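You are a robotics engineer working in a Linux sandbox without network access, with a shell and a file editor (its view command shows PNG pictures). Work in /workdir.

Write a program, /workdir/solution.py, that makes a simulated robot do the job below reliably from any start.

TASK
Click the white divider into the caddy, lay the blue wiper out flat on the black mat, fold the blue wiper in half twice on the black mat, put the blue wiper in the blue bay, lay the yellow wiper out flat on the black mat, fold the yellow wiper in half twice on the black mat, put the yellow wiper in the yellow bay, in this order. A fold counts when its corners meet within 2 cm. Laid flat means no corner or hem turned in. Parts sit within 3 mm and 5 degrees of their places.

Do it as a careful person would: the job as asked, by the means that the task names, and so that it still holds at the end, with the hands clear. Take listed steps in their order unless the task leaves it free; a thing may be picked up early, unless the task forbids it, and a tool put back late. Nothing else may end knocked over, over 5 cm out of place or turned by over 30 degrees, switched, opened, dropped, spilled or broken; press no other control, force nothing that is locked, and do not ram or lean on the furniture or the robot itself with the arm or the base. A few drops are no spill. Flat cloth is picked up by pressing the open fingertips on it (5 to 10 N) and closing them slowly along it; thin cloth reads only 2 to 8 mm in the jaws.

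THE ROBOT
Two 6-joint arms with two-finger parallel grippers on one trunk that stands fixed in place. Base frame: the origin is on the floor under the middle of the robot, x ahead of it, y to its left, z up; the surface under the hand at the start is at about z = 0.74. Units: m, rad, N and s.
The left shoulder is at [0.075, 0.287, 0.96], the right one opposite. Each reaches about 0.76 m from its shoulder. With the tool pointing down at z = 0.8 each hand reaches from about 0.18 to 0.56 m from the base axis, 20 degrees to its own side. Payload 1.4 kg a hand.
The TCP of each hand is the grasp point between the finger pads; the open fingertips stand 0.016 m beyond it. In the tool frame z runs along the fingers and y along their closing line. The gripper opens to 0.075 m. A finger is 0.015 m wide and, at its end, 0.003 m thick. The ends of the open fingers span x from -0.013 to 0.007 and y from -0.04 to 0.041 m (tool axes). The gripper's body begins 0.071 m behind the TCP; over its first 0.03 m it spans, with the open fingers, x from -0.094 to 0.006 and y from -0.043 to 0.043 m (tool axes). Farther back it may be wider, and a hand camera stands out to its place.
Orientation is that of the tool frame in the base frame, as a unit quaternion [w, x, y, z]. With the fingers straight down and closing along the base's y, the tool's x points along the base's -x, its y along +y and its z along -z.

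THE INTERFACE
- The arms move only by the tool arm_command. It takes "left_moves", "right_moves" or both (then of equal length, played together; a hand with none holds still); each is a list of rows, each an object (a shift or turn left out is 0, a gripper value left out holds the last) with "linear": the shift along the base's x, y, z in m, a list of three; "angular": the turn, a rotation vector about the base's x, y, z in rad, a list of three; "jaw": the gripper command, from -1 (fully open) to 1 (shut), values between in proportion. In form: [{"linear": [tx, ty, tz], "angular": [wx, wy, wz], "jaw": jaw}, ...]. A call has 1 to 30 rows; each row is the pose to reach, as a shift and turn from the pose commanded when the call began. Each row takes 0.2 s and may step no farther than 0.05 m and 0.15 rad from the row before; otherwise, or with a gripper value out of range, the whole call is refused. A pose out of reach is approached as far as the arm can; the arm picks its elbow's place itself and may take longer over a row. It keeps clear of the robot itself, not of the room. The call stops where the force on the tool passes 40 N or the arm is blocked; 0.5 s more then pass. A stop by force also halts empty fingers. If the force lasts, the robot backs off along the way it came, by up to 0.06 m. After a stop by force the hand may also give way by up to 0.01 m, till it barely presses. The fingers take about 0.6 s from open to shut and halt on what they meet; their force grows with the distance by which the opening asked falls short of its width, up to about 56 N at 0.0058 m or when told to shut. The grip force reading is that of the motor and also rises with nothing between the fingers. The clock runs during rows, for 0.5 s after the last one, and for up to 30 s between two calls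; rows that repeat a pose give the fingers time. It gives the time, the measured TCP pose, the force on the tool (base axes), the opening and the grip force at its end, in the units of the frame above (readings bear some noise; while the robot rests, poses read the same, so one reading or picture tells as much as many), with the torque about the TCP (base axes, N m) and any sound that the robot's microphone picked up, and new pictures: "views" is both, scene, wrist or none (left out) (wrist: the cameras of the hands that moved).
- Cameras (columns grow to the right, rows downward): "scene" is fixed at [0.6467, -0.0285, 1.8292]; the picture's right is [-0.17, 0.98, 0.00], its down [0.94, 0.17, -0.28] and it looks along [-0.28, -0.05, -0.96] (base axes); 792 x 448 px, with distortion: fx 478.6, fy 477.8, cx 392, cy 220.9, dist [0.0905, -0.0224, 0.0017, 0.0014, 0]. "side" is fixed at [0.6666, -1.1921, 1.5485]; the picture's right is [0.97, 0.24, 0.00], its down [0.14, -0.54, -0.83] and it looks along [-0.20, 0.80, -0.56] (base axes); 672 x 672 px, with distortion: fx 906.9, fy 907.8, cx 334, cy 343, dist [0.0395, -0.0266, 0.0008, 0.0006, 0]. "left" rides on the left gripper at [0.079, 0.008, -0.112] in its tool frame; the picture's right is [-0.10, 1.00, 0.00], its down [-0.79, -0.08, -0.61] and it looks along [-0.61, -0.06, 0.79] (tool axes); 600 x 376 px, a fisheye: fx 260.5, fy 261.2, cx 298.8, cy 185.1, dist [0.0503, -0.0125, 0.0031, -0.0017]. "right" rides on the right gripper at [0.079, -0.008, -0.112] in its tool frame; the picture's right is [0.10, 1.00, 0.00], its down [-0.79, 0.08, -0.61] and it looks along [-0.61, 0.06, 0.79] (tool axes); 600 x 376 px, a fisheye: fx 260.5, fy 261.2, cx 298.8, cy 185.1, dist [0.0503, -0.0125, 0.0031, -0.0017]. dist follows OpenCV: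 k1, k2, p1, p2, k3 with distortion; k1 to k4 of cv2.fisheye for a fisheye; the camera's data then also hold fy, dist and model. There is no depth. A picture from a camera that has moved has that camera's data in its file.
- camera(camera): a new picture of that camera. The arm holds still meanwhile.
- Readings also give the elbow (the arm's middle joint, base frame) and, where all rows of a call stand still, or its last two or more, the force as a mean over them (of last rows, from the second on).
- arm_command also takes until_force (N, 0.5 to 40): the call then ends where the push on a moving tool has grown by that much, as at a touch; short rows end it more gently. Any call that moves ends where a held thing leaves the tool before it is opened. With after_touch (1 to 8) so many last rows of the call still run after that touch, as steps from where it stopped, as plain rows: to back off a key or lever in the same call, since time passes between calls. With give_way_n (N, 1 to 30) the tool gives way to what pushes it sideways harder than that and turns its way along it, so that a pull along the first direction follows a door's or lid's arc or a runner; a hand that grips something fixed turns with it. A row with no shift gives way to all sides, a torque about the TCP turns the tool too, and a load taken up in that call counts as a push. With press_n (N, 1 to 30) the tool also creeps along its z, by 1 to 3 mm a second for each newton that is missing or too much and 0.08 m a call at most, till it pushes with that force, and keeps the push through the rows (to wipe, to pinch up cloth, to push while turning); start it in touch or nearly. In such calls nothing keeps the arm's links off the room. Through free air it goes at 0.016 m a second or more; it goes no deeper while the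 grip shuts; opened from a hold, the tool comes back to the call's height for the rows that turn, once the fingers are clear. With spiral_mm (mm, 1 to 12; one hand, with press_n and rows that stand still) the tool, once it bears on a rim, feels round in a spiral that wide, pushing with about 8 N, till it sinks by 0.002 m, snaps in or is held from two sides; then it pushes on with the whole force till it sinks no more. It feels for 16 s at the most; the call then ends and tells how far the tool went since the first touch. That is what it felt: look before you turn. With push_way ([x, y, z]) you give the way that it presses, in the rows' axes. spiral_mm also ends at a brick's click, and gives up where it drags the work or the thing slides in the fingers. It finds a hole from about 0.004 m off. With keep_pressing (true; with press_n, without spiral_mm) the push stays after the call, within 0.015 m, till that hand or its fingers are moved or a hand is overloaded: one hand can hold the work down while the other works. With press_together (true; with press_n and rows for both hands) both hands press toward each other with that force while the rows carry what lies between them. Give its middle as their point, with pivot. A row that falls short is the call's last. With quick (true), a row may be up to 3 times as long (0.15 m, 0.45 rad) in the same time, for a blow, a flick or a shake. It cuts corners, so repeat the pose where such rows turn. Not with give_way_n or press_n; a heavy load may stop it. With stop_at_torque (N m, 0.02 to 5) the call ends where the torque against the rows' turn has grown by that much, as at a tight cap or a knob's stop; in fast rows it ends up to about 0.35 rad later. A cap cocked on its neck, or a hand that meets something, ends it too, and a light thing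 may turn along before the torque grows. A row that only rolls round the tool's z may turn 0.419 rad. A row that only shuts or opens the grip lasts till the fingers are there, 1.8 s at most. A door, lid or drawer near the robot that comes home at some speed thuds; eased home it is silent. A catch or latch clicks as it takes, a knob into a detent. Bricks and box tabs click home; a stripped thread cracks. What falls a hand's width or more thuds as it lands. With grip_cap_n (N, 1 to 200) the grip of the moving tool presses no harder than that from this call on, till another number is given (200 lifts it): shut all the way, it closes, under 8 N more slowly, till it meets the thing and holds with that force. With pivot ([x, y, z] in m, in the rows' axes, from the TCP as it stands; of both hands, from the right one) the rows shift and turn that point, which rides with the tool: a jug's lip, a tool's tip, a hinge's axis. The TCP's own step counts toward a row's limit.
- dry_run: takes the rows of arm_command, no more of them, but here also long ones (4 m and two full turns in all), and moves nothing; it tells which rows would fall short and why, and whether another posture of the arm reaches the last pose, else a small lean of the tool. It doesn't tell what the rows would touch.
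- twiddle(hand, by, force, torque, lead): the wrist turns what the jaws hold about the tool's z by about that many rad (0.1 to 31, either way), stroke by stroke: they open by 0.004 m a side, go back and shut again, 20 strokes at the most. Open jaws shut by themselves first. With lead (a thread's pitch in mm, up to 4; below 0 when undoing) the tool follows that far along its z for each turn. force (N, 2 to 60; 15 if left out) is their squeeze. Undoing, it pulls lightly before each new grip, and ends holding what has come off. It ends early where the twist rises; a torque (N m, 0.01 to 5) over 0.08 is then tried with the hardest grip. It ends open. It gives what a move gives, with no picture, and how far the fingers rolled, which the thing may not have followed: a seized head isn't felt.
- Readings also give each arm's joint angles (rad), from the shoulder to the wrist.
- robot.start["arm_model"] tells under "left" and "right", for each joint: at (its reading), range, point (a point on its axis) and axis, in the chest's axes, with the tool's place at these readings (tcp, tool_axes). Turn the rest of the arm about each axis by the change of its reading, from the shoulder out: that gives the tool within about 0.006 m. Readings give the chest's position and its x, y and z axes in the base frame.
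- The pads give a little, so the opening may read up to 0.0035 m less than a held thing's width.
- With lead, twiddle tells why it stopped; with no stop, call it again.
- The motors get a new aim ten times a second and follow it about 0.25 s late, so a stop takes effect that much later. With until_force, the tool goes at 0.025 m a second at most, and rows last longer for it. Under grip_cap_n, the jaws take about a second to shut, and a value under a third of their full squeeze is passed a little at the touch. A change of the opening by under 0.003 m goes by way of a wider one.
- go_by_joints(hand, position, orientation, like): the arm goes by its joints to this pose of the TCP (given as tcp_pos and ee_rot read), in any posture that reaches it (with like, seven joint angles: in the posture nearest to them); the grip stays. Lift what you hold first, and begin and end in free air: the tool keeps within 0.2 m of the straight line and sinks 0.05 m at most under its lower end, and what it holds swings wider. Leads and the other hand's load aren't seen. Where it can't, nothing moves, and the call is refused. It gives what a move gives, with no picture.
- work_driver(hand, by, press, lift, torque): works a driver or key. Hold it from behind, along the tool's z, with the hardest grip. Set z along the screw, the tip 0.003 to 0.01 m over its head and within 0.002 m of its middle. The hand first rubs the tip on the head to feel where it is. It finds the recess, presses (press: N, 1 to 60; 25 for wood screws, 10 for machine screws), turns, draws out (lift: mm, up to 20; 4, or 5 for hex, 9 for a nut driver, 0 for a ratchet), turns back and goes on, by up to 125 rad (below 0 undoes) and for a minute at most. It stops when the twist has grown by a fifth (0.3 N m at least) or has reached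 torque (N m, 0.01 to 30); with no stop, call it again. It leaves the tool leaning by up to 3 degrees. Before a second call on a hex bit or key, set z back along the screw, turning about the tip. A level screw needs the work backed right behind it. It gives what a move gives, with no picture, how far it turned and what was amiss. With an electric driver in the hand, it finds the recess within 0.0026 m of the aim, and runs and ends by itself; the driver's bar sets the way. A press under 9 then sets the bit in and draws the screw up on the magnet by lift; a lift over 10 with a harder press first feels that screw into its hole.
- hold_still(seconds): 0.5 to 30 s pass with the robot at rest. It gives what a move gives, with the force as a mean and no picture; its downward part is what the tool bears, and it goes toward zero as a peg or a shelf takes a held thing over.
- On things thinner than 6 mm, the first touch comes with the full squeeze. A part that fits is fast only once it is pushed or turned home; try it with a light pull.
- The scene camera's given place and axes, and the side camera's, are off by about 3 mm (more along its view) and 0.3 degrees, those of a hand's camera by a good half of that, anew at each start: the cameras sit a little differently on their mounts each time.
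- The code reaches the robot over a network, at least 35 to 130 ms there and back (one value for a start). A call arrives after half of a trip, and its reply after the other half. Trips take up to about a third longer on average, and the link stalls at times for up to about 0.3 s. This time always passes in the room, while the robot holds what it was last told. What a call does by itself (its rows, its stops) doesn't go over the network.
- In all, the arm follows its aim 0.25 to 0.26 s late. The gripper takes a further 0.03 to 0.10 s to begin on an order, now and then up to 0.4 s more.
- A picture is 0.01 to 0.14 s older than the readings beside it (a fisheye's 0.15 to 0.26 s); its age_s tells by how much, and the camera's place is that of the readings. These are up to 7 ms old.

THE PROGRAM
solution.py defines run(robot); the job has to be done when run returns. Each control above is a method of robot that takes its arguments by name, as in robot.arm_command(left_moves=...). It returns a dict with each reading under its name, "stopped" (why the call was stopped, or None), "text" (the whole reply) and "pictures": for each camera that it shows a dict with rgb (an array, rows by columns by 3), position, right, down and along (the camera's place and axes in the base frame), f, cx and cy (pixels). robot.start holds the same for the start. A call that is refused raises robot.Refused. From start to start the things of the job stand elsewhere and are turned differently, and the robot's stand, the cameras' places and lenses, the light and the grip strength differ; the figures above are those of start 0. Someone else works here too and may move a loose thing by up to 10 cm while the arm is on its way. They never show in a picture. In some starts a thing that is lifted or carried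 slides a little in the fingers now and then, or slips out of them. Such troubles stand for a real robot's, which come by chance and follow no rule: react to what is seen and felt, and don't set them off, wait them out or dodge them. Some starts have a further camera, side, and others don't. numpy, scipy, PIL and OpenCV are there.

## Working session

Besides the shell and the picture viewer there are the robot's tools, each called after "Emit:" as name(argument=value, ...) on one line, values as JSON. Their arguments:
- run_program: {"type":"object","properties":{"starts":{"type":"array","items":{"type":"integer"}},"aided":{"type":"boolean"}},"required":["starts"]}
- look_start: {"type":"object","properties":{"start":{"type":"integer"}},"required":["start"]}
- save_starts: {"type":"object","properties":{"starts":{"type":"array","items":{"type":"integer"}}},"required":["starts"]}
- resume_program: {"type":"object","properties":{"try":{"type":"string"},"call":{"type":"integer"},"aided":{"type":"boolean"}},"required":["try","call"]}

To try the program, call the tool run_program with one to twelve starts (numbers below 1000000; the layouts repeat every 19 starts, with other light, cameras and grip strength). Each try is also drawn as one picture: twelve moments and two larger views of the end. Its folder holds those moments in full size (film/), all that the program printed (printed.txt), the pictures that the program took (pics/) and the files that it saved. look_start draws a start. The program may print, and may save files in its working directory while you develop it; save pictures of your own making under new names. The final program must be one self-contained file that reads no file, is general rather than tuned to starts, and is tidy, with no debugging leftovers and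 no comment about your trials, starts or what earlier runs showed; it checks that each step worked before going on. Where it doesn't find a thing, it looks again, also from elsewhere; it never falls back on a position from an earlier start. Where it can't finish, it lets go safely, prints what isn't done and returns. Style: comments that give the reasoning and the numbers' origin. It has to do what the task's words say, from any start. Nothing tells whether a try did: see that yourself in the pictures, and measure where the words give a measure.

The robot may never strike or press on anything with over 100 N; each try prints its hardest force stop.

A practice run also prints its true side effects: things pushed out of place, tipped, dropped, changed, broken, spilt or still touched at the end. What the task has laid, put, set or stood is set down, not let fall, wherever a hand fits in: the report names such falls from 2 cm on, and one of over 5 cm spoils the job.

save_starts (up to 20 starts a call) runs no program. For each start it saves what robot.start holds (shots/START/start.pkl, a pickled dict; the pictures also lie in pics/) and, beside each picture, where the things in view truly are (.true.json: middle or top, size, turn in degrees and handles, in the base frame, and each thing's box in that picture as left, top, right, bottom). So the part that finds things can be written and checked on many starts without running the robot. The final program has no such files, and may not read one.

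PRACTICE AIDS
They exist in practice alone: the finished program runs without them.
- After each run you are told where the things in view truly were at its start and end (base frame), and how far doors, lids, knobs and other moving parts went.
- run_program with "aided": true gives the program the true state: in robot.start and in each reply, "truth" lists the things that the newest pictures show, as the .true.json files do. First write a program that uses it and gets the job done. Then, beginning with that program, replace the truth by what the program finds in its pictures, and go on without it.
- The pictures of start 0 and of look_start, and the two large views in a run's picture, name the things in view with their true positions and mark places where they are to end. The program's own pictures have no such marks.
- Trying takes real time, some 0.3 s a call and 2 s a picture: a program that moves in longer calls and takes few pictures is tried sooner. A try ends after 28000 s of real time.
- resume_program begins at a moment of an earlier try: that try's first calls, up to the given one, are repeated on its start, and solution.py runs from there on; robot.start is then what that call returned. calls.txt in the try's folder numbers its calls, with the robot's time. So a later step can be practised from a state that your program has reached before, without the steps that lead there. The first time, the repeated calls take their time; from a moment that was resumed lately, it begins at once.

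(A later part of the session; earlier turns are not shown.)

```bash
cd /workdir; cat parts/40_bench.py parts/50_divider.py parts/60_outline.py
```

```text
# ----------------------------------------------------------------------------------------------
# The rigid things on the bench. Their sizes were measured on the parts themselves.
# ----------------------------------------------------------------------------------------------

MAT_SIZE, MAT_Z = (0.43, 0.40), TABLE_Z + 0.003
CADDY_SIZE, CADDY_FLOOR_Z, CADDY_RIM_Z = (0.374, 0.184), TABLE_Z + 0.004, TABLE_Z + 0.036
LABEL_SIZE, LABEL_Z = (0.15, 0.15), TABLE_Z + 0.007  # one on each bay's floor
BAYS = {"blue": -0.096, "yellow": 0.096}  # from the caddy's middle along its length
BENCH_LOW, BENCH_HIGH = (0.1, -0.85), (1.0, 0.8)  # a little more than the two arms can reach
PARKED = {name: (np.array([0.11, 0.57 * SIDE[name], 0.93]), tool(65 * SIDE[name]))
          for name in HANDS}  # beside the robot, where no arm hides the bench


def seek(view, score, angles):
    """Place, heading and value of the best match of a pattern of rectangles.

    score(mean) gives the pattern's value at each cell, where mean(image, size, ahead, aside)
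    is the image's mean over a rectangle that lies so far from the cell in the pattern's axes.
    """
    def mean(image, size, ahead=0.0, aside=0.0):
        cells = int(np.hypot(abs(ahead) + size[0] / 2, abs(aside) + size[1] / 2) / view.pitch) + 1
        x, y = np.mgrid[-cells:cells + 1, -cells:cells + 1] * view.pitch
        c, s, _ = toward(angle)
        inside = np.minimum(size[0] / 2 - np.abs(c * x + s * y - ahead),
                            size[1] / 2 - np.abs(c * y - s * x - aside))
        kernel = np.clip(inside / view.pitch + 0.5, 0, 1)
        return cv2.filter2D(image.astype(np.float32), -1, kernel / kernel.sum())

    best = (None, None, -np.inf)
    for angle in angles:
        value = score(mean)
        cell = np.unravel_index(value.argmax(), value.shape)
        if value[cell] > best[2]:
            best = (view.points[cell], float(angle), float(value[cell]))
    return best


def morph(mask, operation, cells):
    disc = cv2.getStructuringElement(cv2.MORPH_ELLIPSE, (2 * cells + 1,) * 2)
    return cv2.morphologyEx(mask.astype(np.uint8), operation, disc) > 0


def fit_level(cam, edges, middle, reaches=(6, 4, 3, 2)):
    """How far edges must be shifted and turned about middle to fit, and how many then do."""
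    def cam_of(x):
        return displaced(cam, -np.array([0, 0, x[2], x[0], x[1], 0]), middle + at(x, 0))

    x, _, fitted = fit_edges(cam_of, edge_layers(cam), edges, np.zeros(3),
                             np.diag([0.02, 0.02, 0.1]) ** 2, reaches)
    return at(x, 0), np.degrees(x[2]), fitted


class Bench:
    """Where the table top, the mat and the caddy are."""

    def __init__(self, cam):
        view = TopView(cam, BENCH_LOW, BENCH_HIGH, MAT_Z, 0.005)
        green = morph(greenish(view.rgb, 0.06) & view.seen, cv2.MORPH_OPEN, 2)
        if green.sum() * view.pitch ** 2 < 0.1:
            raise Trouble("the table top is not in view")
        dark = (view.rgb.max(-1) < 0.65 * np.median(view.rgb[green, 1])) & view.seen
        dark = np.where(coloured(view.rgb), 0.7, dark)  # a wiper may be lying on it
        rim = np.add(MAT_SIZE, 0.1)
        middle, angle, _ = seek(view, lambda mean: mean(dark, MAT_SIZE) + 2 * mean(green, rim)
                                - 2 * mean(green, MAT_SIZE), range(-90, 90, 3))
        shift, turn, fitted = fit_level(cam, self._mat_edges(middle, angle), middle)
        if len(fitted) < 80:  # of about 200 points round the mat
            raise Trouble("the mat is not in view")
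        self.mat, self.mat_angle = middle + shift, angle + turn
        self.mat_outline = rectangle(self.mat, *MAT_SIZE, self.mat_angle)
        self.table, table_edges = self._table(cam, view.points, green)
        self.fixed_edges = np.vstack([self._mat_edges(self.mat, self.mat_angle), *table_edges])
        self.caddy = self.caddy_angle = None
        self.empty_bays = list(BAYS)

    @staticmethod
    def _mat_edges(middle, angle):
        return edge_points(rectangle(middle, *MAT_SIZE, angle), False, GREEN_EDGE, 0.008)

    @staticmethod
    def _table(cam, points, green):
        """The outline of the table that the robot faces, and those of its sides that show."""
        spans = [values[counts > 0.25 * counts.max()][[0, -1]] for values, counts in
                 ((points[:, 0, 0], green.sum(1)), (points[0, :, 1], green.sum(0)))]
        outline = rectangle(at(np.mean(spans, 1), TABLE_Z), *np.ptp(spans, axis=1), 0)
        edges, sides = edge_points(outline, True, GREEN_EDGE, 0.015), []
        for quarter in range(4):
            side = edges[edges[:, 3:6] @ toward(90 * quarter) > 0.9]
            pivot = side[:, :3].mean(0)
            shift, turn, fitted = fit_level(cam, side, pivot)
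            spin = Rotation.from_euler("z", turn, degrees=True)
            side[:, :3] = pivot + shift + spin.apply(side[:, :3] - pivot)
            if len(fitted) >= 20:
                sides.append(side[fitted.min():fitted.max() + 1])
        return outline, sides

    def caddy_edges(self, middle, angle, eye):
        """The caddy's outline and its labels' borders, so far as the walls let eye see them."""
        middle = at(middle, LABEL_Z)
        walls = edge_points(rectangle(middle, *CADDY_SIZE, angle), False, GREEN_EDGE, 0.008)
        from_outside = ((eye - walls[:, :3]) * walls[:, 3:6]).sum(1) > 0
        walls[:, 2] = np.where(from_outside, TABLE_Z, CADDY_RIM_Z)
        bare = [middle + BAYS[colour] * toward(angle) for colour in self.empty_bays]
        labels = np.reshape([edge_points(rectangle(label, *LABEL_SIZE, angle), True, LABEL_EDGE, 0.005)
                             for label in bare], (-1, walls.shape[1]))
        at_rim = mix(labels[:, :3], eye, (CADDY_RIM_Z - LABEL_Z) / (eye[2] - LABEL_Z))
        in_sight = depth_inside(rectangle(middle, *CADDY_SIZE, angle), at_rim) > 0.007
        return np.vstack([walls, labels[in_sight]])

    def find_caddy(self, cam):
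        """The caddy is a frame of dark walls round two labels; it heads to the yellow one."""
        view = TopView(cam, BENCH_LOW, BENCH_HIGH, mix(TABLE_Z, CADDY_RIM_Z, 0.5), 0.005)
        light = np.log(view.rgb.max(-1) + 20)
        light[~view.seen] = np.median(light[view.seen])
        length, width = CADDY_SIZE

        def frame(mean):
            def wall(size, ahead, aside):
                inner, on, outer = (mean(light, size, ahead + d * np.sign(ahead),
                                         aside + d * np.sign(aside)) for d in (-0.04, -0.004, 0.02))
                return np.clip(np.minimum(inner, outer) - on, 0, 0.5)
            return sum(wall((0.008, 0.12), s * length / 2, 0) + wall((0.3, 0.008), 0, s * width / 2)
                       for s in (1, -1)) / 2

        middle, angle, value = seek(view, frame, range(-90, 90, 3))
        if value < 0.6:  # four plain walls give 1
            raise Trouble("the caddy is not in view")
        middle = at(middle, CADDY_FLOOR_Z)
        warmth = (view.rgb[..., 0] - view.rgb[..., 2]) * np.sign((view.points - middle)
                                                                 @ toward(angle))
        if warmth[depth_inside(rectangle(middle, *CADDY_SIZE, angle), view.points) > 0].sum() < 0:
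            angle = wrap(angle + 180)
        shift, turn, _ = fit_level(cam, self.caddy_edges(middle, angle, cam["position"]), middle)
        self.caddy, self.caddy_angle = middle + shift, angle + turn

    def caddy_outline(self):
        return rectangle(self.caddy, *CADDY_SIZE, self.caddy_angle)

    def bay(self, colour):
        return self.caddy + toward(self.caddy_angle) * BAYS[colour]

    def ground(self, point):
        if depth_inside(self.caddy_outline(), point) > 0:
            return LABEL_Z
        return MAT_Z if depth_inside(self.mat_outline, point) > 0 else TABLE_Z

    def caddy_landmarks(self, eye):
        return self.caddy_edges(self.caddy, self.caddy_angle, eye)

    def landmarks(self, eye):
        return np.vstack([self.fixed_edges, self.caddy_landmarks(eye)])


class Workplace:
    """The arms together with what they know of the bench."""

    def __init__(self, robot):
        self.arms = Arms(robot)
        self.bench = Bench(self.overview())
        self.arms.grey_patch = TopView.grid(self.bench.mat - 0.14, self.bench.mat + 0.14, MAT_Z,
                                            0.005)
        cam = self.overview()  # now without its colour cast
        self.bench = Bench(cam)
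        self.bench.find_caddy(cam)
        self.arms.landmarks = self.bench.landmarks

    def park(self, names=HANDS, views=None):
        away = {name: PARKED[name] for name in names
                if norm(self.arms.where(name)[0] - PARKED[name][0]) > 0.05}
        if away and not self.arms.travel(away, views=views):
            for name, pose in away.items():
                if not self.arms.travel({name: pose}):
                    self.arms.untangle(name, *pose)

    def overview(self):
        self.park(views="scene")
        return self.arms.picture("scene")

    def viewpoints(self, name):
        """Pictures in which to seek a thing: the scene camera's, then a hand's from high up."""
        yield self.overview()
        for yaw in (0, -45 * SIDE[name], 30 * SIDE[name]):
            tip = at(self.arms.hand[name].base + 0.3 * toward(yaw), TABLE_Z + 0.2)
            self.arms.travel({name: (tip, tool(yaw))}, gap=OPEN, views="wrist")
            yield self.arms.look(name)


# ----------------------------------------------------------------------------------------------
# The divider: a 3 mm plate on two feet, with a grip bar on the middle of its upper edge.
# ----------------------------------------------------------------------------------------------

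PLATE_HEIGHT, BAR_HEIGHT, FOOT_OFFSET = 0.054, 0.062, 0.055


def whiteness(rgb):
    """Higher on the divider, even in the hand's shadow, than on the table or the mat."""
    red, green, blue = np.moveaxis(np.log(rgb + 15), -1, 0)
    return green + 2 * np.minimum(red - green, 0.05) - 2 * np.maximum(np.abs(red - blue) - 0.3, 0)


def find_bar(cam, bench, ruled_out=()):
    """The top of the standing divider's 80 by 14 mm bar and its heading, or None."""
    def streak(view):
        white = whiteness(view.rgb)
        free = morph(view.seen, cv2.MORPH_ERODE, round(0.012 / view.pitch))
        free &= ~morph(coloured(view.rgb), cv2.MORPH_DILATE, round(0.006 / view.pitch))
        free &= depth_inside(bench.table, view.points) > 0.04
        free &= depth_inside(bench.caddy_outline(), view.points) < 0  # its lettering would match
        for place in ruled_out:
            free &= norm(view.points - place, axis=-1) > 0.04

        def score(mean):
            sides = [mean(white, (0.018, 0.003), ahead, 0.004 * side)
                     - mean(white, (0.018, 0.005), ahead, 0.012 * side)
                     for ahead in (-0.029, -0.01, 0.01, 0.029) for side in (1, -1)]
            ends = [sum(mean(white, (0.01, 0.003), 0.033 * end, 0.004 * side)
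                        - mean(white, (0.008, 0.003), 0.044 * end, 0.005 * side)
                        for side in (1, -1)) / 2 for end in (1, -1)]
            return free * np.maximum(sides + 2 * ends, 0).prod(0) ** (1 / 12)
        return score

    view = TopView(cam, BENCH_LOW, BENCH_HIGH, TABLE_Z + BAR_HEIGHT - 0.001, 0.003)
    top, angle, _ = seek(view, streak(view), range(-90, 90, 9))
    view = TopView(cam, top - 0.07, top + 0.07, top[2], 0.001)
    top, angle, contrast = seek(view, streak(view), angle + np.arange(-7, 7.1))
    print("TEST bar", top, angle, contrast)
    return (top, angle) if contrast > 0.2 else None


def find_plate(cam, middle, angle, reach=0.012, least=0.27):
    """The middle of the divider's lower edge and its heading, from a guess at both, or None.

    The rear foot lies straight under the hand's camera, out of the hand's shadow. It tells the
    place along the plate; the plate's upper edge above it tells the place across, and the turn.
    """
    foot = middle - toward(angle) * FOOT_OFFSET
    low, high = (TopView(cam, foot - reach - 0.025, foot + reach + 0.025, foot[2] + z, 0.0004)
                 for z in (0.002, PLATE_HEIGHT))
    white, light = whiteness(low.rgb), np.log(high.rgb[..., 0] + 15)

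    def score(mean):
        lugs = [mean(white, (0.004, 0.005), 0.0055 * end, 0.009 * side)
                - mean(white, (0.004, 0.005), 0.0105 * end, 0.009 * side)
                for end in (1, -1) for side in (1, -1)]
        ridge = [mean(light, (0.016, 0.003), ahead) - mean(light, (0.016, 0.002), ahead, aside)
                 for ahead in (-0.008, 0.008) for aside in (-0.003, 0.003)]
        near = norm((low.points - foot)[..., :2], axis=-1) < reach
        return near * np.maximum(lugs + ridge, 0).prod(0) ** (1 / 8)

    foot, angle, contrast = seek(low, score, angle + np.arange(-6, 6.1, 1))
    print("TEST plate", (at(foot + toward(angle) * FOOT_OFFSET, middle[2]) - middle) * 1e3, angle, contrast)
    return (at(foot + toward(angle) * FOOT_OFFSET, middle[2]), angle) if contrast > least else None


class DividerStep:
    """The right hand stands the divider between the ribs in the middle of the caddy's sides."""

    GRIP_DEPTH = 0.028  # the pads still cover the 16 mm bar after it has slid by a centimetre
    CARRY_HEIGHT = 0.056  # 20 mm over the caddy's rim
    GAP = 0.036

    def __init__(self, work):
        self.work, self.arms, self.bench = work, work.arms, work.bench
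        self.hand = work.arms.hand["right"]
        self.ruled_out = []
        self.in_hand = self.level = None
        self.clicked = False

    def run(self):
        for _ in range(6):
            try:
                self.pick_up(*self.locate())
                self.seat()
                self.let_go()
                if not self.clicked:
                    self.check()
                return
            except Trouble as trouble:
                print(f"Divider: {trouble}; starting over.")
                self.put_aside()
        raise Trouble("the divider is not clicked in")

    def locate(self):
        """The middle of the divider's foot and its heading, as seen from close above."""
        self.bench.find_caddy(self.work.overview())
        for cam in self.work.viewpoints("right"):
            found = find_bar(cam, self.bench, self.ruled_out)
            if found:
                break
        top, angle = need(found, "it is nowhere to be seen standing")
        bearing = self.hand.bearing(top)
        found = at(top, self.bench.ground(top)), bearing + wrap(angle - bearing, 180)
        self.ruled_out = self.ruled_out[-1:] + [top]
        for height in (0.05, 0.012):
            over = self.hand.pose(found[0] + (BAR_HEIGHT + height) * UP, found[1])
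            need(self.arms.travel({"right": over}, gap=self.GAP, views="wrist"), "out of reach")
            found = need(find_plate(self.arms.look("right"), *found, 0.018), "it is not there")
        self.ruled_out = []
        return found

    def pick_up(self, foot, angle):
        arms, grip = self.arms, foot + (BAR_HEIGHT - self.GRIP_DEPTH) * UP
        turn = self.hand.pose(grip + self.CARRY_HEIGHT * UP, angle)[1]
        need(arms.move({"right": (grip, turn)}, speed=0.05, rest=1), "the hand was blocked")
        arms.stay(["right"], [0.025, 0.016, 0, 0, 0], views="wrist")
        need(0.01 < arms.gap("right") < 0.017, "the fingers missed its bar")
        cam = arms.look("right")
        foot, angle = find_plate(cam, foot, angle) or (foot, angle)
        tip, turn = cam["hand"]
        self.in_hand = turn.inv().apply(foot - tip)
        self.level = tool(0, tool_angles(turn)[1])
        arms.move({"right": (tip + self.CARRY_HEIGHT * UP, turn)}, speed=0.08, views="wrist")
        self.see_held(arms.look("right"))

    def held_foot(self, pose=None):
        tip, turn = pose or self.arms.where("right")
        return tip + turn.apply(self.in_hand)

    def pose_for(self, foot, angle):
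        turn = Rotation.from_euler("z", angle, degrees=True) * self.level
        return foot - turn.apply(self.in_hand), turn

    def see_held(self, cam):
        """Where the held divider's foot is. Askew by 5 degrees, it would show 4 mm aside."""
        need(self.arms.gap("right") > 0.01, "it slipped out")
        held, angle = self.held_foot(cam["hand"]), tool_angles(cam["hand"][1])[0]
        foot, _ = need(find_plate(cam, held, angle, least=0.15), "it has slid in the fingers")
        slid = (foot - held) @ toward(angle)  # the pads leave it no play across
        need(abs(slid) < 0.005, "it has slid in the fingers")
        return held + slid * toward(angle)

    def seat(self):
        """Line it up by the caddy's own edges, feel for both slots, and press it home."""
        arms, bench = self.arms, self.bench
        goal = at(bench.caddy, CADDY_RIM_Z + 0.014)
        angle = max((wrap(bench.caddy_angle + s) for s in (90, -90)),
                    key=lambda a: self.hand.posture(*self.pose_for(goal, a))[0] - a / 1000)
        high = self.pose_for(at(goal, TABLE_Z + self.CARRY_HEIGHT), angle)
        for _ in range(3):
            need(arms.move({"right": high}, speed=0.1, views="wrist"), "the way was blocked")
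            for looks_left in range(5, -1, -1):
                cam = arms.look("right", bench.caddy_landmarks)
                need(cam["located"], "the caddy is not where it was")
                miss = goal - self.see_held(cam)
                if norm(miss[:2]) < 0.001 or not looks_left:
                    break
                tip, turn = arms.commanded["right"]
                arms.glide({"right": (tip + miss, high[1] * cam["hand"][1].inv() * turn)},
                           views="wrist")
            if self.press_home():
                return
        raise Trouble("it does not go into the slots")

    def press_home(self):
        arms, heard = self.arms, ""
        for rows, options in ((7, dict(press_n=4)), (10, dict(press_n=15, spiral_mm=5))):
            arms.stay(["right"], [None] * rows, **options)
            heard += arms.heard()
        if self.held_foot()[2] > CADDY_FLOOR_Z + 0.012 and not heard:
            return False  # still on the rim, where a harder push would only skew it
        arms.stay(["right"], [None] * 8, press_n=20)
        print("TEST depth", self.held_foot()[2] - CADDY_FLOOR_Z, heard, arms.heard())
        self.clicked = "snap" in heard + arms.heard()
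        return self.clicked or self.held_foot()[2] < CADDY_FLOOR_Z + 0.001

    def let_go(self):
        """Take the push off first, or the hand would drop as its fingers open."""
        tip, turn = self.arms.commanded["right"]
        self.arms.play({"right": [(tip + 0.003 * UP, turn, gap)
                                  for gap in (None, None, 0.02, 0.04, 0.04)]})
        self.arms.rise(["right"], 0.045, speed=0.08, views="wrist")
        self.in_hand = None

    def check(self):
        """Where it went down without a click to be heard, the hand's camera has to tell."""
        cam = self.arms.look("right", self.bench.caddy_landmarks)
        angle = tool_angles(self.arms.where("right")[1])[0]
        foot, angle = need(find_plate(cam, self.bench.caddy, angle, least=0.15),
                           "it is not in its slots")
        need(norm(foot - self.bench.caddy) < 0.005
             and abs(wrap(angle - self.bench.caddy_angle - 90, 180)) < 5, "it sits askew")

    def put_aside(self):
        """Stand a divider that is still in the hand on the mat, where nothing is in its way."""
        arms = self.arms
        if self.in_hand is not None and arms.gap("right") > 0.01:
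            spot = at(mix(self.bench.mat, self.hand.base, 0.2), MAT_Z)
            arms.rise(["right"], TABLE_Z + 0.08 - self.held_foot()[2], speed=0.08, rest=1)
            arms.move({"right": [self.pose_for(spot + z * UP, 0) for z in (0.08, 0.025)]},
                      speed=0.08)
            arms.stay(["right"], [None] * 15, press_n=5)  # this also rights it in the fingers
        if arms.gap("right") < 0.02:
            self.let_go()


# ----------------------------------------------------------------------------------------------
# Seeing a wiper: a square of stiffish cloth, known by its colour and read by its outline.
# ----------------------------------------------------------------------------------------------

WIPER_SIDE, PLY = 0.285, 0.0025


def hue(view, colour):
    """How much of the colour each point has: in grey levels, and as 1 for cloth, 0 for the mat."""
    red, _, blue = np.moveaxis(cv2.GaussianBlur(view.rgb, (0, 0), 1), -1, 0)
    tint, usual = (blue - red, 0.44) if colour == "blue" else (red - blue, 0.66)
    return tint, tint / (blue + red + 20) / usual


def cloth_mask(view, colour):
    """Where a top view shows the colour, with the border halfway through the lens's blur."""
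    tint, share = hue(view, colour)
    rough, blur = share > 0.57, round(0.003 / view.pitch)
    border = morph(rough, cv2.MORPH_GRADIENT, blur)
    full = cv2.dilate(tint, np.ones((2 * blur + 5,) * 2))
    return np.where(border, tint > 0.45 * full, rough) & view.seen


class Corner:
    """A corner of an outline, with the directions in which its two edges leave it."""

    def __init__(self, points, index):
        # The edges are read from 6 to 24 mm off the corner, where the lens has not rounded them.
        edges = [points[(index + s * np.arange(3, 13)) % len(points)] for s in (1, -1)]
        self.ahead, self.back = (unit(np.polyfit(np.arange(10), e, 1)[0]) for e in edges)
        self.index, self.tip = index, points[index]
        self.angle = (heading(self.back) - heading(self.ahead)) % 360
        self.inward = heading(self.ahead) + self.angle / 2
        normals = np.cross(UP, [self.ahead, self.back])
        offsets = [(e - self.tip) @ n for e, n in zip(edges, normals)]
        beyond = np.linalg.lstsq(normals, np.mean(offsets, 1), rcond=0.2)[0]
        self.tip = self.tip + beyond
        # A corner of the cloth itself is square and pointed; the end of a pleat is round.
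        self.doubt = (((self.angle - 90) / 22) ** 2 + (max(norm(beyond) - 0.002, 0) / 0.003) ** 2
                      + (np.std(offsets, 1).max() / 0.0008) ** 2)


class Outline:
    """What shows of a wiper from above."""

    STEP = 0.002

    def __init__(self, view, mask):
        self.view, self.mask = view, mask
        self.share = mask.sum() * (view.pitch / WIPER_SIDE) ** 2  # 1 when it lies flat
        self.middle = view.points[mask].mean(0)
        self.depth = cv2.distanceTransform(mask.astype(np.uint8), cv2.DIST_L2, 5) * view.pitch
        contours, _ = cv2.findContours(mask.astype(np.uint8), cv2.RETR_EXTERNAL,
                                       cv2.CHAIN_APPROX_NONE)
        ring = gaussian_filter1d(view.place(max(contours, key=len)), 1.5, axis=0, mode="wrap")
        way = np.cumsum(norm(ring - np.roll(ring, 1, axis=0), axis=1))
        self.points = np.column_stack([np.interp(np.arange(0, way[-1], self.STEP), way, axis,
                                                 period=way[-1]) for axis in ring.T])
        ahead, back = (np.roll(self.points, s, axis=0) - self.points for s in (-8, 8))
        self.bend = wrap(heading(ahead.T) - heading(-back.T))  # anticlockwise: above 0 if convex
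        peaks = (self.bend == maximum_filter1d(self.bend, 15, mode="wrap")) & (self.bend > 35)
        self.corners = [Corner(self.points, index) for index in np.flatnonzero(peaks)]

    @classmethod
    def find(cls, cam, bench, colour):
        """The wiper-sized patch of the colour nearest to the mat, outside the caddy, or None."""
        low, high = BENCH_LOW, BENCH_HIGH
        for pitch in (0.003, 0.001):
            view = TopView(cam, low, high, MAT_Z + PLY, pitch)
            mask = cloth_mask(view, colour) & (depth_inside(bench.caddy_outline(), view.points) < 0)
            _, labels = cv2.connectedComponents(morph(mask, cv2.MORPH_OPEN, 2).astype(np.uint8))
            shares = np.bincount(labels.ravel())[1:] * (pitch / WIPER_SIDE) ** 2
            sized = 1 + np.flatnonzero((shares > 0.08) & (shares < 1.2))
            distances = [norm(view.points[labels == label].mean(0) - bench.mat) for label in sized]
            if min(distances, default=1) > 0.6:  # beyond that, it is somebody else's cloth
                return None
            patch = labels == sized[np.argmin(distances)]
            low, high = view.points[patch].min(0) - 0.06, view.points[patch].max(0) + 0.06
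        return cls(view, binary_fill_holes(patch))

    def hems(self):
        """(doubt, corner, next corner) for stretches that may be a whole hem, likeliest first."""
        found = []
        for first, second in itertools.permutations(self.corners, 2):
            steps = (second.index - first.index) % len(self.points)
            short = WIPER_SIDE - steps * self.STEP  # waves take up some of its length
            if -0.03 < short < 0.15:
                bend = np.roll(self.bend, -first.index)[10:steps - 9]
                kinks = (min(bend.min(), 0) / 30) ** 2 + (max(bend.max(), 0) / 60) ** 2
                found.append((first.doubt + second.doubt + kinks + (short / 0.06) ** 2,
                              first, second))
        return sorted(found, key=lambda hem: hem[0])


class Quad:
    """The four-cornered figure that a spread or folded wiper's outline makes.

    Its corners run anticlockwise: near right, far right, far left, near left.
    """

    def __init__(self, outline):
        points = outline.points
        middle, size, angle = cv2.minAreaRect(points[:, :2].astype(np.float32))
        corners = np.roll(rectangle(at(middle, points[0, 2]), *size, angle),
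                          round(angle / 90), axis=0)
        for _ in range(2):
            corners = np.array([meeting(points, corner, corners[[i - 1, i - 3]] - corner,
                                        (0.022, 0.07))  # far enough off to skip a turned-in tip
                                for i, corner in enumerate(corners)])
        self.corners, self.middle = corners, corners.mean(0)
        edges = np.roll(corners, -1, axis=0) - corners
        self.sides = norm(edges, axis=1)
        self.shear = (norm(corners[2] - corners[0]) - norm(corners[3] - corners[1])) / 2 ** 0.5
        self.angle = np.average(wrap(heading(edges.T) - [0, 90, 180, 270]), weights=self.sides)
        apart = norm(points[:, None] - corners, axis=-1)
        self.outs = self.angle + np.array([-135, -45, 45, 135])
        outs = np.array([toward(out) for out in self.outs])
        reach, aside = points @ outs.T, points @ np.cross(UP, outs).T
        # The outline's width 5 mm short of each tip: 15 mm with blur, twice that if turned in.
        self.bluntness = np.ma.array(aside, mask=reach < reach.max(0) - 0.005).ptp(0).filled()
        self.waviness = np.abs(depth_inside(corners, points[apart.min(1) > 0.025])).max(initial=0)


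def meeting(points, corner, ways, span):
    """Where two edges meet that leave about corner in these directions, read over span from it."""
    normals, offsets = [], []
    for along in map(unit, ways):
        across = np.cross(UP, along)
        s, t = (points - corner) @ along, (points - corner) @ across
        near = (s > span[0]) & (s < span[1]) & (np.abs(t) < 0.8 * s)
        slope, offset = np.polyfit(s[near], t[near], 1) if near.sum() > 9 else (0, 0)
        normals.append(across - np.clip(slope, -0.5, 0.5) * along)
        offsets.append(offset)
    return corner + np.linalg.lstsq(normals, offsets, rcond=None)[0]


def corner_in(cam, colour, guess, out):
    """The tip of the cloth's corner that points in the heading out, within 6 cm of guess."""
    view = TopView(cam, guess - 0.06, guess + 0.06, MAT_Z + PLY, 0.001)
    _, share = hue(view, colour)  # in a hand's shadow it falls to a third
    points = view.points[morph((share > 0.33) & view.seen, cv2.MORPH_OPEN, 1)]
    need(len(points) > 100, "it has been moved")
    return points[np.argsort(points @ toward(out))[-3:]].mean(0)
```

```bash
cd /workdir; cat parts/70_handling.py parts/75_flat.py
```

```text
# ----------------------------------------------------------------------------------------------
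# Handling cloth with the fingertips.
# ----------------------------------------------------------------------------------------------

PINCH = 0.04  # the least opening that gathers a ridge tall enough to hold
MARGIN = 0.016  # nearer to a hem, a closing finger slides off it
HOVER = 0.07  # from here a hand's camera sees both the cloth and enough landmarks
BITE = 0.028  # of a hem, this much makes a loop that holds, yet springs flat when let go
RELEASE = 0.028  # let go this high, a held hem has room to uncurl; the rest lies already
BETWEEN_HANDS = np.array([0.435, -0.03, MAT_Z])  # here they can face each other clear of the trunk


class Scoop:
    """A grip on an edge: one finger pins the cloth, the other sweeps the edge up against it."""

    def __init__(self, pin, out, yaw, tilt, bite=BITE):
        self.pin, self.out, self.yaw, self.tilt = pin, out, yaw, tilt
        self.gap = bite + 0.012
        self.shut = pin, tool(yaw, tilt)

    def pose(self, misses):
        """Rolled by 2 degrees, the sweeping finger stands a ply lower than the other. A miss
        mostly means that the other stood on several plies, seldom that it did not pin."""
        return (self.pin + toward(self.out) * self.gap / 2,
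                lean(self.shut[1], self.out, (2, 8, 5, 0.5)[misses % 4]))


class Handling:
    """The moves from which a wiper's steps are made."""

    def __init__(self, work, colour):
        self.work, self.arms, self.bench, self.colour = work, work.arms, work.bench, colour
        self.hand = work.arms.hand
        self.outline = self.other = self.doubted = None
        self.missed = []  # where scoops have come up empty

    def see(self):
        for cam in self.work.viewpoints("left"):
            self.outline = Outline.find(cam, self.bench, self.colour)
            self.other = Outline.find(cam, self.bench, "yellow") if self.colour == "blue" else None
            if self.outline:
                return self.outline
        raise Trouble("it is nowhere to be seen")

    def on_mat(self, wish, length, width):
        """The place nearest to wish for a piece this size: on the mat, clear of the other wiper."""
        places = TopView.grid(wish - [0.005, 0.25, 0], wish + 0.25, MAT_Z, 0.005).reshape(-1, 3)
        corners = places[:, None] + rectangle(np.zeros(3), length, width, 0)
        lack = np.maximum(0.02 - depth_inside(self.bench.mat_outline, corners).min(1), 0)
        if self.other:
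            clear = np.abs(self.other.points[::4, :2] - places[:, None, :2]) - (length / 2, width / 2)
            lack += 0.5 * np.maximum(0.04 - clear.max(-1).min(-1), 0)
        return places[np.argmin(norm(places - wish, axis=1) + 6 * lack)]

    def lies_on_mat(self, quad):
        return depth_inside(self.bench.mat_outline, quad.corners).min() > 0.002

    def surface(self, point):
        return at(point, self.bench.ground(point) + PLY / 2)

    def still_there(self, cam, point):
        """Whether a hand's camera shows the cloth round a point as the outline has it."""
        view = TopView(cam, point - 0.04, point + 0.04, self.outline.view.z, 0.001)
        expected = sample(self.outline.mask.astype(np.float32), self.outline.view.cell(view.points))
        _, found = hue(view, self.colour)  # in the hand's shadow it falls to a third
        missing, extra = (morph(wrong & view.seen, cv2.MORPH_OPEN, 3).sum() / (view.seen.sum() + 1)
                          for wrong in ((found < 0.2) & (expected > 0.5),
                                        (found > 0.6) & (expected < 0.5)))
        print("TEST still", round(missing, 2), round(extra, 2))
        # Seen aslant, a heap also covers ground behind it. If the next overview shows the wiper
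        # where it was, the alarm is not believed again.
        unmoved = self.doubted is not None and norm(self.doubted - self.outline.middle) < 0.004
        if unmoved or (missing < 0.1 and extra < 0.2):
            return True
        self.doubted = self.outline.middle
        return False

    def touch(self, poses, gap, force, marks=(), run_ups=()):
        """Set the open fingertips on the cloth and press.

        Where marks gives a hand a corner and its heading, the hand keeps its distance from that
        corner as its own camera shows it, which is three times as sharp as the scene camera.
        """
        arms, poses = self.arms, dict(poses)
        over = {name: self.hand[name].leaning(tip + HOVER * UP, turn)
                for name, (tip, turn) in poses.items()}
        need(arms.travel(over, gap=gap, views="wrist"), "a hand could not get there")
        for name, (tip, turn) in poses.items():
            cam = arms.look(name)
            need(self.outline is None or self.still_there(cam, tip), "it has been moved")
            if name in marks:
                offs = [at(corner_in(cam, self.colour, corner, out) - corner, 0)
                        for corner, out in listed(marks[name])]
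                DEBUG("mark", self, cam, name, listed(marks[name]), offs)
                poses[name] = tip + np.clip(offs, -0.012, 0.012).mean(0), turn
        down = {}
        for name, (tip, turn) in poses.items():
            steps = np.outer((0.02, 0.014, 0.008), UP)
            if name in run_ups:
                steps = [at(run_ups[name], 0.02), at(run_ups[name], 0.004), 0.004 * UP]
            down[name] = [self.hand[name].leaning(tip + step, turn) for step in steps]
        need(arms.move(down, speed=0.06), "a hand was blocked")
        arms.stay(poses, [None] * 6, press_n=force)

    def pinch(self, poses, marks=()):
        PINCH = P["pinch"]
        self.touch(poses, PINCH, P["pforce"], marks)
        DEBUG("pinching", self, poses)
        self.arms.stay(poses, [PINCH * 2 / 3, PINCH / 3, 0, 0], press_n=P["pforce"])
        self.tighten(poses)
        DEBUG("pinched", self, poses)
        self.check_grip(poses)

    def scoop(self, grips):
        arms, rows = self.arms, {}
        self.touch({name: grip.pose(sum(norm(pin - grip.pin) < 0.04 for pin in self.missed))
                    for name, grip in grips.items()},
                   {name: grip.gap for name, grip in grips.items()}, 8)
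        DEBUG("pressed", self, grips)
        for name, grip in grips.items():
            tip, turn = arms.commanded[name]
            # The hand follows by nearly half the closing, so that the pinning finger stays put.
            rows[name] = [(tip - toward(grip.out) * 0.45 * (grip.gap - gap), turn, gap)
                          for gap in (*np.linspace(grip.gap, 0, 6)[1:], 0)]
        arms.play(rows, press_n=8)
        self.tighten(grips)
        DEBUG("scooped", self, grips)
        self.missed += [grip.pin for name, grip in grips.items() if not self.holds(name)]
        self.check_grip(grips)

    def tighten(self, names):
        """Fingers that rub on the mat may halt early, too weak to hold: they shut once more."""
        halted = [name for name in names if self.arms.squeeze(name) < 14]
        if halted:
            self.arms.stay(halted, [max(map(self.arms.gap, halted)) + 0.004, 0, 0])

    def holds(self, name):
        """Shut on a ridge of cloth the jaws read 2 mm, and under 0.5 mm on nothing."""
        return self.arms.gap(name) > 0.0005

    def check_grip(self, names):
        need(all(map(self.holds, names)), "it is not in the fingers")

    def carry(self, ways, **options):
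        need(self.arms.move(ways, **options), "a hand could not go on")
        self.check_grip(ways)

    def let_go(self, names, gap=0.05):
        self.arms.stay(names, [gap / 2, gap, gap])
        self.arms.rise(names, 0.05)

    def withdraw(self, name):
        """Draw leaning fingers back along themselves, so that they lift no cloth."""
        tip, turn = self.arms.commanded[name]
        self.arms.glide({name: (tip - turn.apply([0, 0, 0.07]), turn)}, speed=0.06)

    def put_down(self):
        """Lower whatever a hand still holds to the bench, and free the hands."""
        arms = self.arms
        poses = {name: arms.where(name) for name in HANDS}
        busy = [name for name in HANDS if norm(poses[name][0] - PARKED[name][0]) > 0.05]
        holding = [name for name in busy if arms.gap(name) < 0.02
                   and poses[name][0][2] > TABLE_Z + 0.03]
        if holding:
            shift = self.bench.mat[0] - 0.07 - np.mean([poses[name][0][0] for name in holding])
            arms.move({name: self.hand[name].leaning(at(poses[name][0] + [shift, 0, 0], MAT_Z + 0.015),
                                                     tool(tool_angles(poses[name][1])[0], 15))
                       for name in holding}, speed=0.1)
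        shut = [name for name in busy if arms.gap(name) < 0.02]
        if shut:
            arms.stay(shut, [0.02, 0.04, 0.04])
        if busy:
            arms.rise(busy, HOVER)

    def trail(self, name, drop):
        """Lift what one hand holds till it hangs free, and lay it out toward that hand's side."""
        hand, middle = self.hand[name], self.on_mat(BETWEEN_HANDS, WIPER_SIDE, WIPER_SIDE)

        def path(*stations):
            places = [middle + [0, aside * SIDE[name], height] for aside, height in stations]
            return {name: [hand.pose(place, hand.bearing(place), 10) for place in places]}

        self.arms.rise([name], 0.06)
        self.carry(path((-0.03, 0.2), (-0.1, drop + 0.02)), rest=5)
        DEBUG("shaken", self)
        self.carry(path((-0.08, drop - 0.08), (0.13, 0.04), (0.16, RELEASE)), speed=0.1)
        self.let_go([name])

    def slide(self, ways, gap=0.005, **aiming):
        """Press lightly and push the cloth along: it clings to the pads more than to the mat."""
        self.touch({name: way[0] for name, way in ways.items()}, gap, 5, **aiming)
        sunk = {name: (self.arms.where(name)[0] - way[0][0]) * UP for name, way in ways.items()}
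        self.arms.move({name: [(tip + sunk[name], turn) for tip, turn in way[1:]]
                        for name, way in ways.items()}, speed=0.05, press_n=3, rest=1)
        self.arms.rise(ways, HOVER)

    def along(self, name, path):
        """Poses for sliding along a path, with the hand as it points from its shoulder."""
        yaw = self.hand[name].bearing(np.mean(path, 0))
        # The camera stands 10 cm behind the fingertips: near the trunk it is turned aside.
        aside = np.degrees(np.arccos(np.clip((np.min(path, 0)[0] - CLEAR_OF_TRUNK) / 0.1, 0, 1)))
        if abs(yaw) < aside:
            yaw = aside * SIDE[name] * (1 if yaw * SIDE[name] > 15 else -1)
        return [self.hand[name].pose(self.surface(place), yaw, 10) for place in path]

    def turn(self, middle, goal, spots, angle):
        """Slide the whole wiper round by angle and its middle to goal, with a hand on each spot.

        Spread fingers pass the turn on best. But side by side the wrists need 15 cm, so on
        spots closer than that they lean apart, and then only shut fingers both touch.
        """
        angle, ways = angle + np.clip(angle, -3, 3), {}  # the cloth stays 3 degrees behind
        close = norm(spots[0] - spots[1]) < 0.15
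        for name, spot in zip(HANDS, spots):
            hand, shares = self.hand[name], np.linspace(0, 1, 7)
            path = [self.surface(mix(middle, goal, share) + spun(spot - middle, share * angle))
                    for share in shares]
            yaw, roll = (0, 12 * SIDE[name]) if close else (hand.bearing(np.mean(path, 0)), 0)
            ways[name] = [hand.leaning(place, tool(yaw + (share - 0.5) * angle, 10, roll))
                          for place, share in zip(path, shares)]
        self.slide(ways, 0.005 if close else 0.03)


class LayFlat(Handling):
    """Hang the wiper from the two ends of a hem, draw it out over the mat, and smooth it."""

    HEMS = ([2, 1], [3, 0])  # the far and the near one, by the left and right hand's corners
    DIAGONALS = ([2, 0], [3, 1])

    def __init__(self, work, colour):
        super().__init__(work, colour)
        self.place = None
        self.best_share = 0
        self.gripped = self.HEMS[0]
        self.tried = []  # outward headings of the hems that have been hung to no avail
        self.curled, self.unrolled = None, False  # the corners that are to be ironed next
        self.passes = self.retouches = self.squarings = 0

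    def run(self):
        for _ in range(P["rounds"]):
            quad = Quad(self.see())
            self.place = self.on_mat(BETWEEN_HANDS, WIPER_SIDE + 0.03, WIPER_SIDE + 0.01)
            print("TEST quad", round(self.outline.share, 3), (quad.sides * 1e3).round(), (quad.bluntness * 1e3).round(), round(quad.waviness * 1e3), round(quad.angle), round(quad.shear * 1e3))
            try:
                # A stroke would iron a large dog-ear in for good; hanging, it falls open.
                if (self.outline.share < 0.85 or quad.waviness > 0.025
                        or quad.bluntness.max() > 0.05):
                    self.spread()
                elif self.smooth(quad):
                    return
            except Trouble as trouble:
                print(f"Laying the {self.colour} wiper flat: {trouble}; trying again.")
                self.put_down()
        raise Trouble("it does not lie flat")

    def spread(self):
        """Hang it from the likeliest hem, or first tow that hem to where both hands reach it."""
        self.curled, self.unrolled, self.retouches, self.squarings = None, False, 0, 0
        if self.outline.share > self.best_share + 0.08:
            self.best_share, self.tried = self.outline.share, []
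        options = []
        for doubt, first, second in self.outline.hems()[:6]:
            held, out = self.hem_grips(first, second), heading(second.tip - first.tip) - 90
            effort = 6 if not held else sum(grip.tilt + 80 - abs(yaw)
                                            for grip, yaw, _ in held.values()) / 70
            repeats = sum(abs(wrap(out - before)) < 45 for before in self.tried)
            options.append((doubt + effort + 7 * repeats, first, second, held, out))
        for _, first, second, held, out in sorted(options, key=lambda option: option[0]):
            if held:
                turned = self.hang(held) - out
            elif norm(self.outline.middle - self.place) < 0.1 and abs(wrap(out, 180)) > 30:
                turned = self.swivel(-wrap(out, 180))
            else:
                turned = self.tow(first, second)
            if turned is not None:
                self.tried = [before + turned for before in self.tried + [out] * bool(held)]
                break
        else:
            self.fetch()
        self.missed.clear()

    def fetch(self):
        """With no corner to be had, lift it by any fold and trail it across the mat."""
        outline = self.outline
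        name = min(HANDS, key=lambda name: norm(self.hand[name].base - outline.middle))
        hand, inner = self.hand[name], outline.view.points[outline.depth > 0.5 * min(outline.depth.max(), 0.05)]
        spot = self.surface(inner[norm(inner - mix(self.place, hand.base, 0.3), axis=1).argmin()])
        print("TEST fetch", name, spot)
        self.pinch({name: hand.pose(spot, hand.bearing(spot), 10)})
        self.trail(name, 0.3)

    def smooth(self, quad):
        """Whether the opened wiper lies flat and square. If not, it gets the stroke it needs.

        A corner that has been gripped tends to roll under. Stroked outward it would roll on, so
        the cloth is first drawn away from it, which unrolls it, and only then is it pressed flat.
        """
        blunt = quad.bluntness.max() > min(quad.bluntness.min() + 0.012, 0.025) + 0.002 * self.passes ** 2
        slack = max(WIPER_SIDE - quad.sides.min(), quad.waviness - 0.003) > 0.009 + 0.002 * self.passes
        if (self.retouches or not P['iron']) and self.unrolled and not (blunt or slack):
            self.curled, self.unrolled = None, False
        if not self.curled and (blunt or slack or not self.lies_on_mat(quad)):
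            self.passes, self.retouches = self.passes + 1, self.retouches + 1
            worst = np.argmax(quad.bluntness if blunt else norm(quad.corners - self.place, axis=1))
            self.curled = self.HEMS[worst in (0, 3)]
        if self.retouches > 4 or (self.unrolled and quad.sides.min() < WIPER_SIDE - 0.026):
            self.spread()
        elif self.curled:
            drawn = self.HEMS[1 - self.HEMS.index(self.curled)]
            away = unit(quad.middle - quad.corners[self.curled].mean(0))
            beyond = (quad.middle - self.place) @ away
            if self.unrolled:
                square = rectangle(quad.middle, WIPER_SIDE, WIPER_SIDE, quad.angle)
                shift = (quad.corners - square)[drawn].mean(0) - max(0.006, beyond - 0.02) * away
                self.stroke(quad, self.curled, square + shift,
                            quad.bluntness.argmax() if blunt and self.retouches else None)
                self.curled = None
            else:
                self.stroke(quad, drawn, rectangle(self.place + np.clip(beyond + 0.035, 0.01, 0.05) * away,
                                                   WIPER_SIDE + 0.005, WIPER_SIDE + 0.005, 0))
            self.unrolled = not self.unrolled
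        elif abs(quad.shear - P["shear"]) > 0.008 + 0.002 * self.squarings and self.squarings < 3:
            # The weave shears easily and stays so: stretch the shorter diagonal.
            self.squarings += 1
            pair = self.DIAGONALS[int(quad.shear > P["shear"])]
            fixed = pair[pair[1] in self.gripped]
            # Some of it springs back, and an arm that draws inward falls short of its aim.
            extra = abs(quad.shear - P["shear"]) + (0.017 if fixed in self.HEMS[0] else 0.007)
            self.stroke(quad, pair, mix(quad.corners[fixed], quad.corners, 1 + extra / 2 / WIPER_SIDE))
        else:
            return True
        return False

    def stroke(self, quad, pair, goals, raised=None):
        """Slide two corners to their goals, pressing so near the tips that these are ironed."""
        paths, marks, run_ups = {}, {}, {}
        for name, i in zip(HANDS, pair):
            curled = i in self.gripped or quad.bluntness[i] > 0.024
            inset = 0.012 if i == raised else 0.045 if curled else 0.024
            spot = quad.corners[i] - inset * toward(quad.outs[i])
            shift = at(goals[i] - quad.corners[i], 0)
            # Rubbing on the mat, the soft arm stays behind by up to a centimetre.
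            paths[name] = self.along(name, [spot, spot + shift + unit(shift) * min(0.003 + norm(shift), 0.01)])
            if i == raised:
                run_ups[name] = -0.04 * toward(quad.outs[i])
            else:
                marks[name] = quad.corners[i], quad.outs[i]
        print("TEST smooth", pair + [9] * len(run_ups), ((goals - quad.corners)[pair, :2] * 1e3).round().tolist())
        self.slide(paths, marks=marks, run_ups=run_ups)

    def corner_grips(self, name, corner, tilts=(10, 20, 30)):
        """The scoops with which a hand can take a corner: over either edge, or over its tip."""
        if sum(norm(pin - corner.tip) < 0.055 for pin in self.missed) >= 3:
            return
        for skew, bite, aside in ((-45, BITE, -P["off"]), (0, P["tipbite"], 0), (45, BITE, P["off"])):
            out = corner.inward + 180 + skew
            pin = self.surface(corner.tip - toward(out) * bite + toward(out + 90) * aside)
            if self.bench.ground(pin + toward(out) * (bite + 0.02)) < self.bench.ground(pin):
                continue  # the sweeping finger would catch on the mat's edge
            for yaw, least in itertools.product((wrap(out + 90), wrap(out - 90)), tilts):
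                tilt = self.hand[name].least_tilt(pin + toward(out) * 0.033, yaw, least)
                if tilt is not None:
                    yield Scoop(pin, out, yaw, tilt, bite)

    def hem_grips(self, first, second):
        """For each hand (scoop, yaw once spread, distance from its corner along the hem), or None."""
        ends = sorted([(first, first.inward - 45), (second, second.inward + 45)],
                      key=lambda end: -end[0].tip[1])
        if ends[0][0].tip[1] - ends[1][0].tip[1] < 0.1:
            return None
        options = [[(grip, wrap(grip.yaw - hem - 90 * SIDE[name]),
                     (grip.pin - corner.tip) @ toward(hem))
                    for grip in self.corner_grips(name, corner)
                    if -1 < wrap(grip.yaw - hem) * SIDE[name] < 91]
                   for name, (corner, hem) in zip(HANDS, ends)]
        pairs = [pair for pair in itertools.product(*options)
                 if hands_apart(grip.shut for grip, _, _ in pair)]
        # Hands that face each other hold the cloth in its own plane, so it hangs without pleats.
        # A grip over the very tip comes last, since it may bend that tip for good.
        best = min(pairs, default=None, key=lambda pair: sum(
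            grip.tilt + np.interp(abs(yaw), (0, 45, 90), (90, 120, 0)) for grip, yaw, _ in pair))
        return best and dict(zip(HANDS, best))

    def hang(self, held):
        grips = {name: grip for name, (grip, _, _) in held.items()}
        left, right = (grips[name].pin for name in HANDS)
        far = np.cross(left - right, self.outline.middle - right)[2] > 0
        way = toward(0 if far else 180)
        drop = WIPER_SIDE - 0.02  # what hangs below the fingertips
        end = self.place + way * (drop - WIPER_SIDE / 2 + 0.015)

        def path(*stations):
            return {name: [self.hand[name].leaning(
                end + toward(90 * SIDE[name]) * (WIPER_SIDE / 2 - used) - way * back + UP * height,
                tool(yaw, 10)) for back, height in stations] for name, (_, yaw, used) in held.items()}

        print("TEST hang", [(round(yaw), round(grip.tilt)) for grip, yaw, _ in held.values()])
        self.scoop(grips)
        self.carry({name: self.hand[name].leaning(grip.pin + 0.05 * UP, grip.shut[1])
                    for name, grip in grips.items()}, speed=0.1)
        above = (end - self.outline.middle) @ way
        self.carry(path((above, 0.15), (above, drop + 0.03), (drop + 0.04, drop + 0.012)), speed=0.1,
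                   rest=4)
        DEBUG("hung", self)
        self.carry(path((drop - 0.02, drop - 0.016), (0.03, 0.04), (0, RELEASE)), speed=0.08)
        self.let_go(HANDS)
        self.curled = self.gripped = self.HEMS[int(way[0] < 0)]
        return heading(way)

    def swivel(self, angle):
        """Turn it where it lies, pressing at the two ends of a line through its middle."""
        outline = self.outline
        inner = outline.view.points[outline.depth > 0.6 * min(outline.depth.max(), 0.04)]
        spots = [inner[norm(inner - outline.middle - side * 0.1 * toward(90 - angle / 2),
                            axis=1).argmin()] for side in (1, -1)]
        print("TEST swivel", round(angle))
        self.turn(outline.middle, self.place, spots, angle)
        return angle

    def tow(self, first, second):
        """Tow it by one corner, so that the hem trails across the mat between the hands.

        Gives the angle by which that has turned it, or None if neither corner is within reach.
        """
        options, middle = [], self.outline.middle
        goals = TopView.grid(self.place - 0.15, self.place + 0.151, MAT_Z, 0.03).reshape(-1, 3)
        for (corner, other), name in itertools.product(((first, second), (second, first)), HANDS):
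            # The middle follows like a trailer, whose angle to the course dies away on a tractrix.
            pull, length = heading(corner.tip - middle), norm(corner.tip - middle) + 0.03
            askew = wrap(heading((goals - corner.tip).T) - pull)
            turns = askew - 2 * np.degrees(np.arctan(np.tan(np.radians(askew / 2)) * np.exp(
                -norm(goals - corner.tip, axis=1) / length)))
            ends = goals - [length * toward(pull + turn) for turn in turns]
            costs = (np.abs(wrap(heading(corner.tip - other.tip) + turns - 90, 180))
                     + 500 * norm(ends - self.place, axis=1) + 2 * np.maximum(np.abs(askew) - 60, 0))
            for grip in self.corner_grips(name, corner, (10,)):
                for i in np.argsort(costs)[:25]:
                    tilt = self.hand[name].least_tilt(goals[i], grip.yaw + turns[i])
                    if tilt is not None:
                        skew = abs(wrap(grip.out - corner.inward - 180))
                        options.append((costs[i] + grip.tilt + (tilt + P["skew"] * skew) / 2, name, grip,
                                        goals[i], turns[i]))
                        break
        if not options:
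            return None
        _, name, grip, goal, turn = min(options, key=lambda option: option[0])
        print("TEST tow", name, round(grip.yaw), round(grip.tilt), goal[:2], round(turn))
        self.scoop({name: grip})
        self.carry({name: [self.hand[name].pose(mix(grip.pin, goal, share ** 2) + 0.02 * UP,
                                                grip.yaw + share * turn)
                           for share in np.linspace(0, 1, 4)]}, speed=0.1)
        self.let_go([name])
        return turn
```

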